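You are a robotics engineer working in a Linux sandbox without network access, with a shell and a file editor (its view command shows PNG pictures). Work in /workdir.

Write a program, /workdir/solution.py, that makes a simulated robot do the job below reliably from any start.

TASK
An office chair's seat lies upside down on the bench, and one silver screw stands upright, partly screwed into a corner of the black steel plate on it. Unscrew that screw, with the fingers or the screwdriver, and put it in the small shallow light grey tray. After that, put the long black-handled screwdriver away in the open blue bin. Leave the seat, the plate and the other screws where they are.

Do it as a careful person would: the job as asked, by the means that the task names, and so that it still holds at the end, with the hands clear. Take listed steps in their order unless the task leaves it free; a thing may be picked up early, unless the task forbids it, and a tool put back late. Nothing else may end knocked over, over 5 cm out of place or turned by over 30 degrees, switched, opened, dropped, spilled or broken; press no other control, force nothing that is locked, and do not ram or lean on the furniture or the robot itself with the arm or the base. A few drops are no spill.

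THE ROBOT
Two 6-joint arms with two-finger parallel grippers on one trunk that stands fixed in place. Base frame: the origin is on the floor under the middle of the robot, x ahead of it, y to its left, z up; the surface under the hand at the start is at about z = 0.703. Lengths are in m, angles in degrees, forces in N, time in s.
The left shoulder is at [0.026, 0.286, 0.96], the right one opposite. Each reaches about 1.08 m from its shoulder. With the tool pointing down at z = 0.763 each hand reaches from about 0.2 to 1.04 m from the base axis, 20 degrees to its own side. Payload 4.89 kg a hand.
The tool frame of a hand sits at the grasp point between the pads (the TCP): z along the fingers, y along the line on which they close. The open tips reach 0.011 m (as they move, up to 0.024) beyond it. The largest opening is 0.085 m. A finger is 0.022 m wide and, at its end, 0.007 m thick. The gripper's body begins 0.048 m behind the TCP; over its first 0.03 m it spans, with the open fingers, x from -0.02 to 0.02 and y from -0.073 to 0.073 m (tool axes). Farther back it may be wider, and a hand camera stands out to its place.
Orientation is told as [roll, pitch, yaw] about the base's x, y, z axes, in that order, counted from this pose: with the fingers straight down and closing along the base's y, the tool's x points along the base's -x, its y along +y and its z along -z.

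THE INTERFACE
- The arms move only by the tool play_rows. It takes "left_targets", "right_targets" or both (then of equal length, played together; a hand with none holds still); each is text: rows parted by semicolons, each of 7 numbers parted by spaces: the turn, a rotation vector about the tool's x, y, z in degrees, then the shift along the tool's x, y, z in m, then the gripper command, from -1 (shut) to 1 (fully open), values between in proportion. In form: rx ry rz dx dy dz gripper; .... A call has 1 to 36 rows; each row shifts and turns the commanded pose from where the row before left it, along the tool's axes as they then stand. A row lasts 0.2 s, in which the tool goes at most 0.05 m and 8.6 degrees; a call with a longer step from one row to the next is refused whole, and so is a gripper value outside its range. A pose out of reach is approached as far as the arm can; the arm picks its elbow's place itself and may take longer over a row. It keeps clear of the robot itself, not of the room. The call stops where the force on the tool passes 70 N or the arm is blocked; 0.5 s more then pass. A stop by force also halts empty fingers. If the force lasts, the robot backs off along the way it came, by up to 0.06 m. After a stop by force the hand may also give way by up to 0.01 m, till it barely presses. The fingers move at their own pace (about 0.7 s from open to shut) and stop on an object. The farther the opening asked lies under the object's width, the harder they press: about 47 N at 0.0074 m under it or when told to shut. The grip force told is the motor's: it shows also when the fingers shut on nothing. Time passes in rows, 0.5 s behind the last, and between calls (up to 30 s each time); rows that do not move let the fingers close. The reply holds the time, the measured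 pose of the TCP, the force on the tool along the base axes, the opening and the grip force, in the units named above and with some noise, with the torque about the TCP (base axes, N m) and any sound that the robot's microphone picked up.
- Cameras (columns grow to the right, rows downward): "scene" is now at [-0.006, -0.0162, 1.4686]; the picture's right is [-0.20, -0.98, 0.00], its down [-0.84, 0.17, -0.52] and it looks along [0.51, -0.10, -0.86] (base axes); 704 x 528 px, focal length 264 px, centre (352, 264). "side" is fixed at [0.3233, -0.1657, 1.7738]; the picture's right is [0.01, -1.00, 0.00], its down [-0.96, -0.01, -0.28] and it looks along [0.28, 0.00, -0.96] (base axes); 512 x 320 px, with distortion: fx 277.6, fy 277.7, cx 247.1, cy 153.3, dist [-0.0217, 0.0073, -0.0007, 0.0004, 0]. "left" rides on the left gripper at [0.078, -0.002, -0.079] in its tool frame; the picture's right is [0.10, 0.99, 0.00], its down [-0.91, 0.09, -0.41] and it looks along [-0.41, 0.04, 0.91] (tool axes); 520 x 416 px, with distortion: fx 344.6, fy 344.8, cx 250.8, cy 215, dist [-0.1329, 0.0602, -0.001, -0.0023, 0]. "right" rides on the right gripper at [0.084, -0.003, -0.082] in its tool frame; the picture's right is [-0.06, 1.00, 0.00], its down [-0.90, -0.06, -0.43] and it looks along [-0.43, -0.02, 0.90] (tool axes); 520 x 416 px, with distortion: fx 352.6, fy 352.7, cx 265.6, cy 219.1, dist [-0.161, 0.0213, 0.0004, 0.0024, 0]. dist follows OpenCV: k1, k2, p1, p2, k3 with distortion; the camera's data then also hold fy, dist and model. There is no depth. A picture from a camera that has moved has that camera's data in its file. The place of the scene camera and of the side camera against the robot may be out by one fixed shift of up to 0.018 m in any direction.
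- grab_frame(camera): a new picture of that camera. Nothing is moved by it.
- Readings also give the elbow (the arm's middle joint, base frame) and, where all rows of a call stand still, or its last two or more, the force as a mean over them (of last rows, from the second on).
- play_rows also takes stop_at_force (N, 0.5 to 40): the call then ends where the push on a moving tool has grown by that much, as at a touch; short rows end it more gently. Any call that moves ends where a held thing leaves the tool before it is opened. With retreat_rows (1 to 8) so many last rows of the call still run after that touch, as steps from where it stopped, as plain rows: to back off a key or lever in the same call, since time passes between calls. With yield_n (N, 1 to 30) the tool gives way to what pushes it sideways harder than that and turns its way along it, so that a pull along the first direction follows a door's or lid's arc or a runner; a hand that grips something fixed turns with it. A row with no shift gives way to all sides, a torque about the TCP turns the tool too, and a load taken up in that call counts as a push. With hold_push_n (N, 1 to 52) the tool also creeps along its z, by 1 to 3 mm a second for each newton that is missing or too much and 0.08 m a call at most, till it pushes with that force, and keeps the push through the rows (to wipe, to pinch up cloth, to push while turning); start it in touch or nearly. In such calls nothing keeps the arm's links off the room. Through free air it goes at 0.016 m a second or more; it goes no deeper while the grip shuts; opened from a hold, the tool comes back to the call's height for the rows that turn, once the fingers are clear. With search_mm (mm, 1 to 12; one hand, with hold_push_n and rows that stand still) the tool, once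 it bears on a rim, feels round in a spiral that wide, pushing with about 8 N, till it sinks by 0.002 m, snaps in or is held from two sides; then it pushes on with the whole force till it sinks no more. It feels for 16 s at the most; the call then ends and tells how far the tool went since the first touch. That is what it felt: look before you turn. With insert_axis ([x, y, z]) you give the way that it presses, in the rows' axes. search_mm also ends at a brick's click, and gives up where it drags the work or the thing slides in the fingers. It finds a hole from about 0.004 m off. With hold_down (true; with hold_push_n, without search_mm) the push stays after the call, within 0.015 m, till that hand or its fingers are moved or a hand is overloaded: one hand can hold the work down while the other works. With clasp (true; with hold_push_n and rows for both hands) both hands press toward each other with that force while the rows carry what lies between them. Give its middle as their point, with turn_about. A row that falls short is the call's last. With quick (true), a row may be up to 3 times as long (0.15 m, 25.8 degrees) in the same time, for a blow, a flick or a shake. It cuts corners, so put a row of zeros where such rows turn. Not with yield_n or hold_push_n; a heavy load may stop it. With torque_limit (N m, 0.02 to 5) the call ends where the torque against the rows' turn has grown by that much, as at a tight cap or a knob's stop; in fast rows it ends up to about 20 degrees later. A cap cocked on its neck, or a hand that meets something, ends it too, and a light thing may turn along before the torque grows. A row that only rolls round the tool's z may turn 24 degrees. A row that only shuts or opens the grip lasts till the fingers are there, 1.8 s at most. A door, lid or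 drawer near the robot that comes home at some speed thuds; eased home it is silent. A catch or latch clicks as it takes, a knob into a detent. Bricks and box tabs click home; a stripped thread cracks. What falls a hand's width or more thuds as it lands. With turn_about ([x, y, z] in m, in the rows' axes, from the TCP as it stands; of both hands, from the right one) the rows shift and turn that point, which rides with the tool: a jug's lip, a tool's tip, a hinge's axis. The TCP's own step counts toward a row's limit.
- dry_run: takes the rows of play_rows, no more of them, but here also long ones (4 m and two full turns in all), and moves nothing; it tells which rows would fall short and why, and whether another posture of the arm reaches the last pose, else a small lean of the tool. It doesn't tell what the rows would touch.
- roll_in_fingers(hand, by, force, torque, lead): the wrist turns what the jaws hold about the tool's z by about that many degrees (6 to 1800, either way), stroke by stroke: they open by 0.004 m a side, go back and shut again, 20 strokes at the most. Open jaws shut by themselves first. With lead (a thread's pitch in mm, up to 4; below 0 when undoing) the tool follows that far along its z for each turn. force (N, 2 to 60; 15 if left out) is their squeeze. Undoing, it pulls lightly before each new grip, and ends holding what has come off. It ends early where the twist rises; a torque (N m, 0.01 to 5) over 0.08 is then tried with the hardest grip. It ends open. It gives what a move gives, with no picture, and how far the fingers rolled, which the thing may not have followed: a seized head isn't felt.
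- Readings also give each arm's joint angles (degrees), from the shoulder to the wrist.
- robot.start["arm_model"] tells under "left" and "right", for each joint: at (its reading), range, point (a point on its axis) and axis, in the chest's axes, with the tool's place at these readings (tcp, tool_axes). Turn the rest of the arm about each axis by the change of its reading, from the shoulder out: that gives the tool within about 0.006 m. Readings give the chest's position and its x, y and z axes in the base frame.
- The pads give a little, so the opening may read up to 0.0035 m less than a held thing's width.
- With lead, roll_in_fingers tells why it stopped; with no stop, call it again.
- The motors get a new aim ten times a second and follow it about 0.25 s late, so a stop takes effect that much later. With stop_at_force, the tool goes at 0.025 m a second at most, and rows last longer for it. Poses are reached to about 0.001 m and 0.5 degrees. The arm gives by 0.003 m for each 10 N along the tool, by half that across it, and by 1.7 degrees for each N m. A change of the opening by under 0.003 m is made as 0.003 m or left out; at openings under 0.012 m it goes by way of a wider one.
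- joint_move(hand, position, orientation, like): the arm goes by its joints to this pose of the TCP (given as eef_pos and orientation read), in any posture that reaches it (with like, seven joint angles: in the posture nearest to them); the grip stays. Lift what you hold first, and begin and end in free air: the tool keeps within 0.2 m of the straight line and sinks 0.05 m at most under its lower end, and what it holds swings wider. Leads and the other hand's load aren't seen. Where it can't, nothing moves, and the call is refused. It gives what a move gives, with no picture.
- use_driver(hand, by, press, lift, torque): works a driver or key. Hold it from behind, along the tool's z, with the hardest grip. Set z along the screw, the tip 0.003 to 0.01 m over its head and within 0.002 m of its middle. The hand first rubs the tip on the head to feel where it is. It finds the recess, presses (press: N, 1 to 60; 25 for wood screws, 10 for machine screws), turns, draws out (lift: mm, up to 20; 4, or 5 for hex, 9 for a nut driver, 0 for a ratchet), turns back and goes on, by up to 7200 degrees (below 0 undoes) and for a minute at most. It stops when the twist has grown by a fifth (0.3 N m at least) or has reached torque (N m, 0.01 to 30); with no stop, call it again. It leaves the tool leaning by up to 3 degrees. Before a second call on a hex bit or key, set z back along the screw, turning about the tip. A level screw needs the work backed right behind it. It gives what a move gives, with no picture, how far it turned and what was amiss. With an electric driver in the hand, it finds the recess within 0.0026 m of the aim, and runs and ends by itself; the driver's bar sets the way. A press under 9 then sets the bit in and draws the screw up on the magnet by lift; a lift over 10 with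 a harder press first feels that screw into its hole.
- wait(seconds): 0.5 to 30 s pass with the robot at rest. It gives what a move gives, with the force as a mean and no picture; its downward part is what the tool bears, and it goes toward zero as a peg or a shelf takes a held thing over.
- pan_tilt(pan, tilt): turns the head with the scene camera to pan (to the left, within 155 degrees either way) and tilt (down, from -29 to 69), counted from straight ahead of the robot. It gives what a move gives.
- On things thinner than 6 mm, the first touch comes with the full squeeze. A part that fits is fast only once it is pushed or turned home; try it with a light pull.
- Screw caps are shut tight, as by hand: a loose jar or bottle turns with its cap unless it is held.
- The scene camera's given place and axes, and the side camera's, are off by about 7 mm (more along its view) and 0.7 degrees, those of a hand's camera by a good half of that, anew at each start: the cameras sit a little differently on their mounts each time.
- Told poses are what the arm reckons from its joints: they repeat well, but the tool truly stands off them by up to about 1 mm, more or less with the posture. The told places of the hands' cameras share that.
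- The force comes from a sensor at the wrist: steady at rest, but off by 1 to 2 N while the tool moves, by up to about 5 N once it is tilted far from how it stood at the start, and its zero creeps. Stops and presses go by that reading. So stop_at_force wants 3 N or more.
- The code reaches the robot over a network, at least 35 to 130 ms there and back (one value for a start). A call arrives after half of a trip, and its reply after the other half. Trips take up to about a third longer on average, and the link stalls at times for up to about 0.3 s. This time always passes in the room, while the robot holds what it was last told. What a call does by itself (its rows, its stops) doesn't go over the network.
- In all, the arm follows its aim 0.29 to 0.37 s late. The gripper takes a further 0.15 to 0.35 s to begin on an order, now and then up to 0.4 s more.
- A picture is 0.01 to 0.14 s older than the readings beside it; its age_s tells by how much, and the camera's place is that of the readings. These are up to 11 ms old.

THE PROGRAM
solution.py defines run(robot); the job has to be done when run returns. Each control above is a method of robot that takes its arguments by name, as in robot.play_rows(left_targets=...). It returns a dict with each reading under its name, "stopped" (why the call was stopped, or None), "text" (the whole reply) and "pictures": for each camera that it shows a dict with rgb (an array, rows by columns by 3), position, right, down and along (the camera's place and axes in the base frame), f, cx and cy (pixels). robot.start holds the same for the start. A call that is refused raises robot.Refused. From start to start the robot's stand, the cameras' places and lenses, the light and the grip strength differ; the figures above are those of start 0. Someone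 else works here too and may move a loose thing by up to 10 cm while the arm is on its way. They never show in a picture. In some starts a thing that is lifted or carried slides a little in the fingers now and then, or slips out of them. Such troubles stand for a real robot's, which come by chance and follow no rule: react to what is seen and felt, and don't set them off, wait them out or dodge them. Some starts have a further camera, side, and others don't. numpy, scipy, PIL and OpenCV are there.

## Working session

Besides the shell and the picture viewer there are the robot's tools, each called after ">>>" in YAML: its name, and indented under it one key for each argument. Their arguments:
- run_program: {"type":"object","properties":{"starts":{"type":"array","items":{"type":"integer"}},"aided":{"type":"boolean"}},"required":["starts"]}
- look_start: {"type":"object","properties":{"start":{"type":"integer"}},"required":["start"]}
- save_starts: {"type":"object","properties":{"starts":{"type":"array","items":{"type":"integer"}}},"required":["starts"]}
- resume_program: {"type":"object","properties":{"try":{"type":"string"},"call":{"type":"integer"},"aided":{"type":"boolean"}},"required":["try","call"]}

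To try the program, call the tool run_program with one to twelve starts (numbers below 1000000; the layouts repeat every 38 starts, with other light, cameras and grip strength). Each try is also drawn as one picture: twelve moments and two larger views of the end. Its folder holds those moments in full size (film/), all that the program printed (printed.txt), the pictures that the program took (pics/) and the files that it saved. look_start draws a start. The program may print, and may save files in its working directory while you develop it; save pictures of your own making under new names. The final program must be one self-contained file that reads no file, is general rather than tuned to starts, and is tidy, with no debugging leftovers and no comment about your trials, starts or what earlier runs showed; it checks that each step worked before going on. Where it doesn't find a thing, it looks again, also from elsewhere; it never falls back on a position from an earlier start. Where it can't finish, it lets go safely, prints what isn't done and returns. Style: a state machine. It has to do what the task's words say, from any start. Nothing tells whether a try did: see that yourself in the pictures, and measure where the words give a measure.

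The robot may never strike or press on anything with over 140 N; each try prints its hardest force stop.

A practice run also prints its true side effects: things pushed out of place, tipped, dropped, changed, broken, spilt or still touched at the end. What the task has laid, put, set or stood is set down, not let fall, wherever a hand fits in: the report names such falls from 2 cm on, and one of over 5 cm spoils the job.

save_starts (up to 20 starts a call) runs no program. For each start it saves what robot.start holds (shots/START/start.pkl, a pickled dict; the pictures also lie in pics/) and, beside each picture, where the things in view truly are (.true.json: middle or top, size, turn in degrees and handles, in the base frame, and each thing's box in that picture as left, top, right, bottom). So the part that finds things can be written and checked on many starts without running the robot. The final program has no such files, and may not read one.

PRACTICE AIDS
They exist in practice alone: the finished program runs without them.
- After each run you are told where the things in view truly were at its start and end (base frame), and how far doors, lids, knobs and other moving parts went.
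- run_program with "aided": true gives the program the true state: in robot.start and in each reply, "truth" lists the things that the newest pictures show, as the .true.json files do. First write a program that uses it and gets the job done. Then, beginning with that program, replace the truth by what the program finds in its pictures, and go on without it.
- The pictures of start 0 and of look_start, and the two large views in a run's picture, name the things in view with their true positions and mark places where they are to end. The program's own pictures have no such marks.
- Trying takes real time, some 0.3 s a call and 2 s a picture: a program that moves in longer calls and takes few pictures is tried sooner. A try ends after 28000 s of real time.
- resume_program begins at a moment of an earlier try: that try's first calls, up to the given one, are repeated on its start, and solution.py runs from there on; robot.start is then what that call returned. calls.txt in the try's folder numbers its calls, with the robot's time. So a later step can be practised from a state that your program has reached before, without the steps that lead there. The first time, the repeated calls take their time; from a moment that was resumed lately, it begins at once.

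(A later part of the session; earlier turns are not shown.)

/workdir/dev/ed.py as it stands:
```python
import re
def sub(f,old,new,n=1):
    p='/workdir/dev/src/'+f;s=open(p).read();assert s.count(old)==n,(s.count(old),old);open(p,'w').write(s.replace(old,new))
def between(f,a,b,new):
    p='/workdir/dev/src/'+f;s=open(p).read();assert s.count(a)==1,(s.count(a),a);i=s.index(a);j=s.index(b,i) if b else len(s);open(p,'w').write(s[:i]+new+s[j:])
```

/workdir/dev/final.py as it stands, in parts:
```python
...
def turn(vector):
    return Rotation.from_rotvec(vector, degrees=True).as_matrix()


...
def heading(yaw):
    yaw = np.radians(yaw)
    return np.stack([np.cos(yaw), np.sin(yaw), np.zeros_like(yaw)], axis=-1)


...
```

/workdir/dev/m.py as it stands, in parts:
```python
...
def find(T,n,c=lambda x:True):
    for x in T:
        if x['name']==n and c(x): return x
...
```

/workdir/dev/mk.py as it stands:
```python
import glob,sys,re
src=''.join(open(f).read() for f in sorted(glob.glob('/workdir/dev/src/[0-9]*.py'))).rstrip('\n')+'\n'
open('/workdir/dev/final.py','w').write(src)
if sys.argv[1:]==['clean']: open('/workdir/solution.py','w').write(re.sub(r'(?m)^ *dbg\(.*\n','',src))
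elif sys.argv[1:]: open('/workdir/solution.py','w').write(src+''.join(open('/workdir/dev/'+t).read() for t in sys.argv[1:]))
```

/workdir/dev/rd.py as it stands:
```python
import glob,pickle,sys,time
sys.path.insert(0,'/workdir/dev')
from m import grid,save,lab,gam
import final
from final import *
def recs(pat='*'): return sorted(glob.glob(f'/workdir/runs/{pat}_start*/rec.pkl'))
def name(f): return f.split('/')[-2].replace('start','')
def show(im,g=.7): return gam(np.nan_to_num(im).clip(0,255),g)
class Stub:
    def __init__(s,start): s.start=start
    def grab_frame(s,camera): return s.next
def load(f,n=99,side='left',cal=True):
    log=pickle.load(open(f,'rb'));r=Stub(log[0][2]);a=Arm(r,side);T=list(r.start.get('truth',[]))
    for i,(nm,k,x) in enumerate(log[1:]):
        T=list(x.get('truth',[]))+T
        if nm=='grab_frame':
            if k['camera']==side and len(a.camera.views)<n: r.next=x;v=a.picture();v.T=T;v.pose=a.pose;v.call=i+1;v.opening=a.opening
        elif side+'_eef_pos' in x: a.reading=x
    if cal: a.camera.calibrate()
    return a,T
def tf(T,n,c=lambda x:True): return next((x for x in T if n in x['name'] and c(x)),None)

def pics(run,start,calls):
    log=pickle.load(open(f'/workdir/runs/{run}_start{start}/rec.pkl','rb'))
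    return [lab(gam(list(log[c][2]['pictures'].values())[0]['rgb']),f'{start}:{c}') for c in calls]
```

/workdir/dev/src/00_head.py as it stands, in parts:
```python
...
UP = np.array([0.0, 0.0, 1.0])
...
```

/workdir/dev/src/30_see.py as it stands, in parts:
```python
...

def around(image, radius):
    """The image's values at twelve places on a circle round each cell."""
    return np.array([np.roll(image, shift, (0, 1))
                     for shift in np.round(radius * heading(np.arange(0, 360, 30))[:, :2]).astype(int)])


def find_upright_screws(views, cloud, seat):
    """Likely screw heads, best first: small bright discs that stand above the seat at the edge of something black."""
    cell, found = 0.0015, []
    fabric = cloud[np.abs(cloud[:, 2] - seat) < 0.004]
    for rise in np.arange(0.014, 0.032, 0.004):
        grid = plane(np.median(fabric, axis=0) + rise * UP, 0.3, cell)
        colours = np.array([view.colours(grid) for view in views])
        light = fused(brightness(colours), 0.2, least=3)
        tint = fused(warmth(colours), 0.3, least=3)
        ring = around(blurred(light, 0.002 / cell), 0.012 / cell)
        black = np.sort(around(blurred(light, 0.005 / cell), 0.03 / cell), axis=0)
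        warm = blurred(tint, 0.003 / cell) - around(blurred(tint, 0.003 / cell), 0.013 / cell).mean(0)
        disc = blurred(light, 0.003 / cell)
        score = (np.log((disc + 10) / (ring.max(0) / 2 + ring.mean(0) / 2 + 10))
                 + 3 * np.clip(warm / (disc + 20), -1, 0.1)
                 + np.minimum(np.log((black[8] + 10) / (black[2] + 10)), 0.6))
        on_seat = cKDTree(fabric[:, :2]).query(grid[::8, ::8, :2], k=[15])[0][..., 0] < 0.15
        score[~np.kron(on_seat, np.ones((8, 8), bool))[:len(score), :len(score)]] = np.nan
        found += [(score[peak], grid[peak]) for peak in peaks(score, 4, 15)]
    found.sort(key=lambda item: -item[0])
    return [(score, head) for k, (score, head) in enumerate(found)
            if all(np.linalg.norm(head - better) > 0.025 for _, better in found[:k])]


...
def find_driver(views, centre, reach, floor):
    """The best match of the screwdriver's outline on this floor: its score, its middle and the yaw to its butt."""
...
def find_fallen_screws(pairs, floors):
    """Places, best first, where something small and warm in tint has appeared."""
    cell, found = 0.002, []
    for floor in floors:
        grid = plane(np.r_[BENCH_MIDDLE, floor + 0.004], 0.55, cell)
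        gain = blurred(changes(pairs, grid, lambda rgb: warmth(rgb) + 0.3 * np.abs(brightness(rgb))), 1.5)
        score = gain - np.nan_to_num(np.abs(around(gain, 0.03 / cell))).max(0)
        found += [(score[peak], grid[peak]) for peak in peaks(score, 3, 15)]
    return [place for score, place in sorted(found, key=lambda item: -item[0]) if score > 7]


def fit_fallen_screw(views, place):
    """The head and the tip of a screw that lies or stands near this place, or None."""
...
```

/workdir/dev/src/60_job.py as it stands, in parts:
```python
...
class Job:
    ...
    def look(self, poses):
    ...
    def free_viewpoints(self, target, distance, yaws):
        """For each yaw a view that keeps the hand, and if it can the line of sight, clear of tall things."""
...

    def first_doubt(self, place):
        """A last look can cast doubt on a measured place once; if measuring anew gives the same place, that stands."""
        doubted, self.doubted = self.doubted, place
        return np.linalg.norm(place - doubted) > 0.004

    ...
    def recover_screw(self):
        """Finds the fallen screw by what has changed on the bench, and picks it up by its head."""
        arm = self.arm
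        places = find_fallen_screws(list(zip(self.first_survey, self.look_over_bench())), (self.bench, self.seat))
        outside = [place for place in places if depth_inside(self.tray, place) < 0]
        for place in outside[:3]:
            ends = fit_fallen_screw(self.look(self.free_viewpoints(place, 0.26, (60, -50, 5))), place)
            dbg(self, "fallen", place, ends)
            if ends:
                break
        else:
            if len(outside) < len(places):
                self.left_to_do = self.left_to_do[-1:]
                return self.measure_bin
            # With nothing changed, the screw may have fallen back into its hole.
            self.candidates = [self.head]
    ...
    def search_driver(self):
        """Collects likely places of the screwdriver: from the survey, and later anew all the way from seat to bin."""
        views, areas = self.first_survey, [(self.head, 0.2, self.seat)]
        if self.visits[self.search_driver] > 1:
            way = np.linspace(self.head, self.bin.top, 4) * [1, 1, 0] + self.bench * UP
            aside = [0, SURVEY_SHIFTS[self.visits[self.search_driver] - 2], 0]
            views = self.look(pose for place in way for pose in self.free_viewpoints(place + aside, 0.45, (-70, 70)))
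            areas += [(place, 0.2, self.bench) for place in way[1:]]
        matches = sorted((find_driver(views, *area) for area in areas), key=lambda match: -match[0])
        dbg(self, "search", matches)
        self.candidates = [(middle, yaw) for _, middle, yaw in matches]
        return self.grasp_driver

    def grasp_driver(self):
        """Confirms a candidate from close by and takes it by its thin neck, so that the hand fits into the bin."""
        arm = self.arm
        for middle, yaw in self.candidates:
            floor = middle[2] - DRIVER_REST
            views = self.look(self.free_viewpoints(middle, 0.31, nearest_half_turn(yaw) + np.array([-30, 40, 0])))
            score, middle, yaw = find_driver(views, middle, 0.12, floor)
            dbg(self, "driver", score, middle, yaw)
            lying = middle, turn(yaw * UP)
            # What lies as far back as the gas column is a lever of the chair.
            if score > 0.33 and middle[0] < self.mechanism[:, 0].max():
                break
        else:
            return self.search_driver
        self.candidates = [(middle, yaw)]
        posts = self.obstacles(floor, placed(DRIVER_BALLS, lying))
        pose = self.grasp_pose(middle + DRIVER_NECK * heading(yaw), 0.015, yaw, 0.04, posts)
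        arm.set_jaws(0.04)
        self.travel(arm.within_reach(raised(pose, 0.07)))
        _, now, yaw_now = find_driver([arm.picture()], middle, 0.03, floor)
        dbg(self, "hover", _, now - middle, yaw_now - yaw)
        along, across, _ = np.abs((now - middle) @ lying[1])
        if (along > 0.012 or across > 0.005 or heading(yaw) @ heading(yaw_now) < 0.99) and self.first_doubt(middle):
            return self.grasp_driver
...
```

View /workdir/runs/018_start199/film.png

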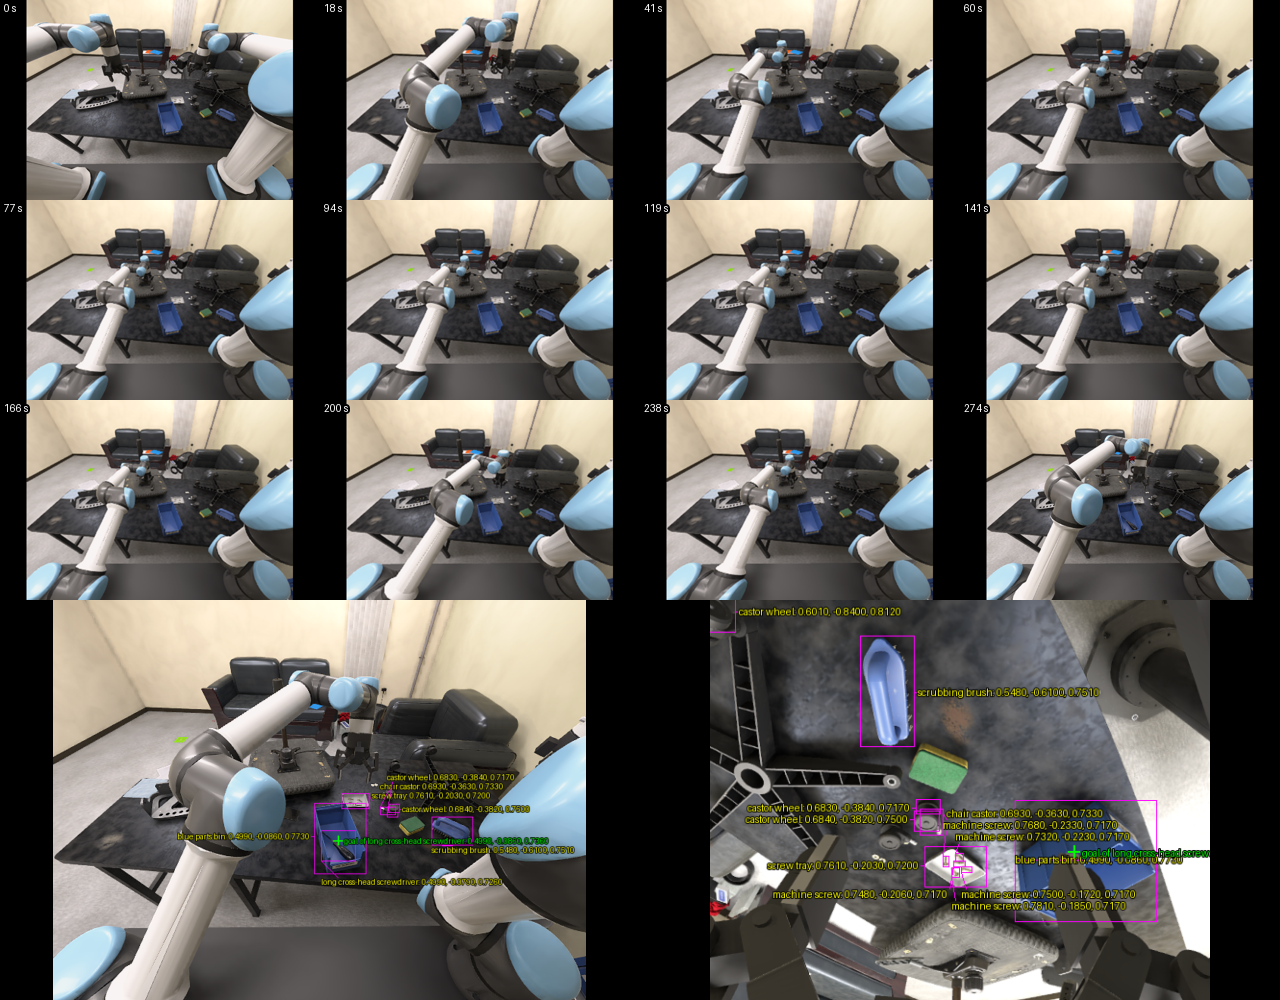

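```bash
cd /workdir/dev && cat > e.py <<'E'
from ed import *
f='30_see.py'
sub(f,'''    found.sort(key=lambda item: -item[0])
    return [(score, head) for k, (score, head) in enumerate(found)
            if all(np.linalg.norm(head - better) > 0.025 for _, better in found[:k])]
''','''    return distinct(found)
''')
sub(f,'''def around(image, radius):''','''def distinct(finds):
    """The finds (score, place, ...), best first, without those that lie at the place of a better one."""
    finds = sorted(finds, key=lambda find: -find[0])
    return [find for k, find in enumerate(finds)
            if all(np.linalg.norm(find[1] - better[1]) > 0.025 for better in finds[:k])]


def around(image, radius):''')
sub(f,'''    return [place for score, place in sorted(found, key=lambda item: -item[0]) if score > 7]''','''    return [place for score, place in distinct(found) if score > 7]''')
f='60_job.py'
sub(f,'''        views, areas = self.first_survey, [(self.head, 0.2, self.seat)]
''','''        views = self.first_survey
        areas = [(self.head, 0.2, self.seat), (self.head - 0.1 * heading(self.diagonal), 0.13, self.seat)]
''')
sub(f,'''        matches = sorted((find_driver(views, *area) for area in areas), key=lambda match: -match[0])
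''','''        matches = distinct(find_driver(views, *area) for area in areas)
''')
sub(f,'''        self.candidates = [(middle, yaw) for _, middle, yaw in matches]
''','''        self.candidates = [(middle, yaw) for _, middle, yaw in matches if self.before_column(middle)]
''')
sub(f,'''            score, middle, yaw = find_driver(views, middle, 0.12, floor)
''','''            if len(views) < 2:
                continue
            score, middle, yaw = find_driver(views, middle, 0.12, floor)
''')
sub(f,'''            lying = middle, turn(yaw * UP)
            # What lies as far back as the gas column is a lever of the chair.
            if score > 0.33 and middle[0] < self.mechanism[:, 0].max():
                break
        else:
            return self.search_driver
        self.candidates = [(middle, yaw)]
''','''            if score > 0.33 and self.before_column(middle):
                break
        else:
            return self.search_driver
        self.candidates = [(middle, yaw)]
        lying = middle, turn(yaw * UP)
''')
sub(f,'''    def first_doubt(self, place):''','''    def before_column(self, place):
        """Whether the place is nearer than the gas column, behind which the chair's own lever looks like a tool."""
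        return place[0] < self.mechanism[:, 0].max()

    def first_doubt(self, place):''')
sub(f,'''            ends = fit_fallen_screw(self.look(self.free_viewpoints(place, 0.26, (60, -50, 5))), place)
''','''            views = self.look(self.free_viewpoints(place, 0.26, (60, -50, 5)))
            ends = views and fit_fallen_screw(views, place)
''')
E
python e.py; python mk.py clean; python lint.py; cat > q.py <<'E'
from rd import *
import re
for f in recs('018')[::2]+recs('018')[9:10]:
    s=open(f.replace('rec.pkl','out.txt')).read()
    h=re.search(r'head \[(.*?)\] (\S+) (\S+)',s);head=np.array(h[1].split(),float);dg=float(h[3]);seat=float(re.search(r'found .* (\S+)\n',s)[1])
    a,T=load(f,13);v=a.camera.views[:8]
    print(name(f),[(round(float(s),2),m.round(3),y) for s,m,y in distinct(find_driver(v,*ar) for ar in [(head,.2,seat),(head-.1*heading(dg),.13,seat)])])
print(cKDTree(np.zeros((0,3))).query(np.zeros((0,3)),k=[4])[0][:,0])
E
python q.py
```

```text
1160 lines; dbg 0
018_190 [(0.38, array([0.886, 0.013, 0.792]), np.float64(174.0))]
018_192 [(0.37, array([0.845, 0.073, 0.79 ]), np.float64(174.0))]
018_194 [(0.42, array([0.876, 0.224, 0.791]), np.float64(0.0))]
018_196 [(0.35, array([0.926, 0.099, 0.786]), np.float64(166.0))]
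018_198 [(0.37, array([0.872, 0.03 , 0.788]), np.float64(-31.5))]
018_200 [(0.35, array([0.875, 0.146, 0.781]), np.float64(-155.5))]
018_199 [(0.32, array([0.945, 0.056, 0.795]), np.float64(173.0))]
[]
```

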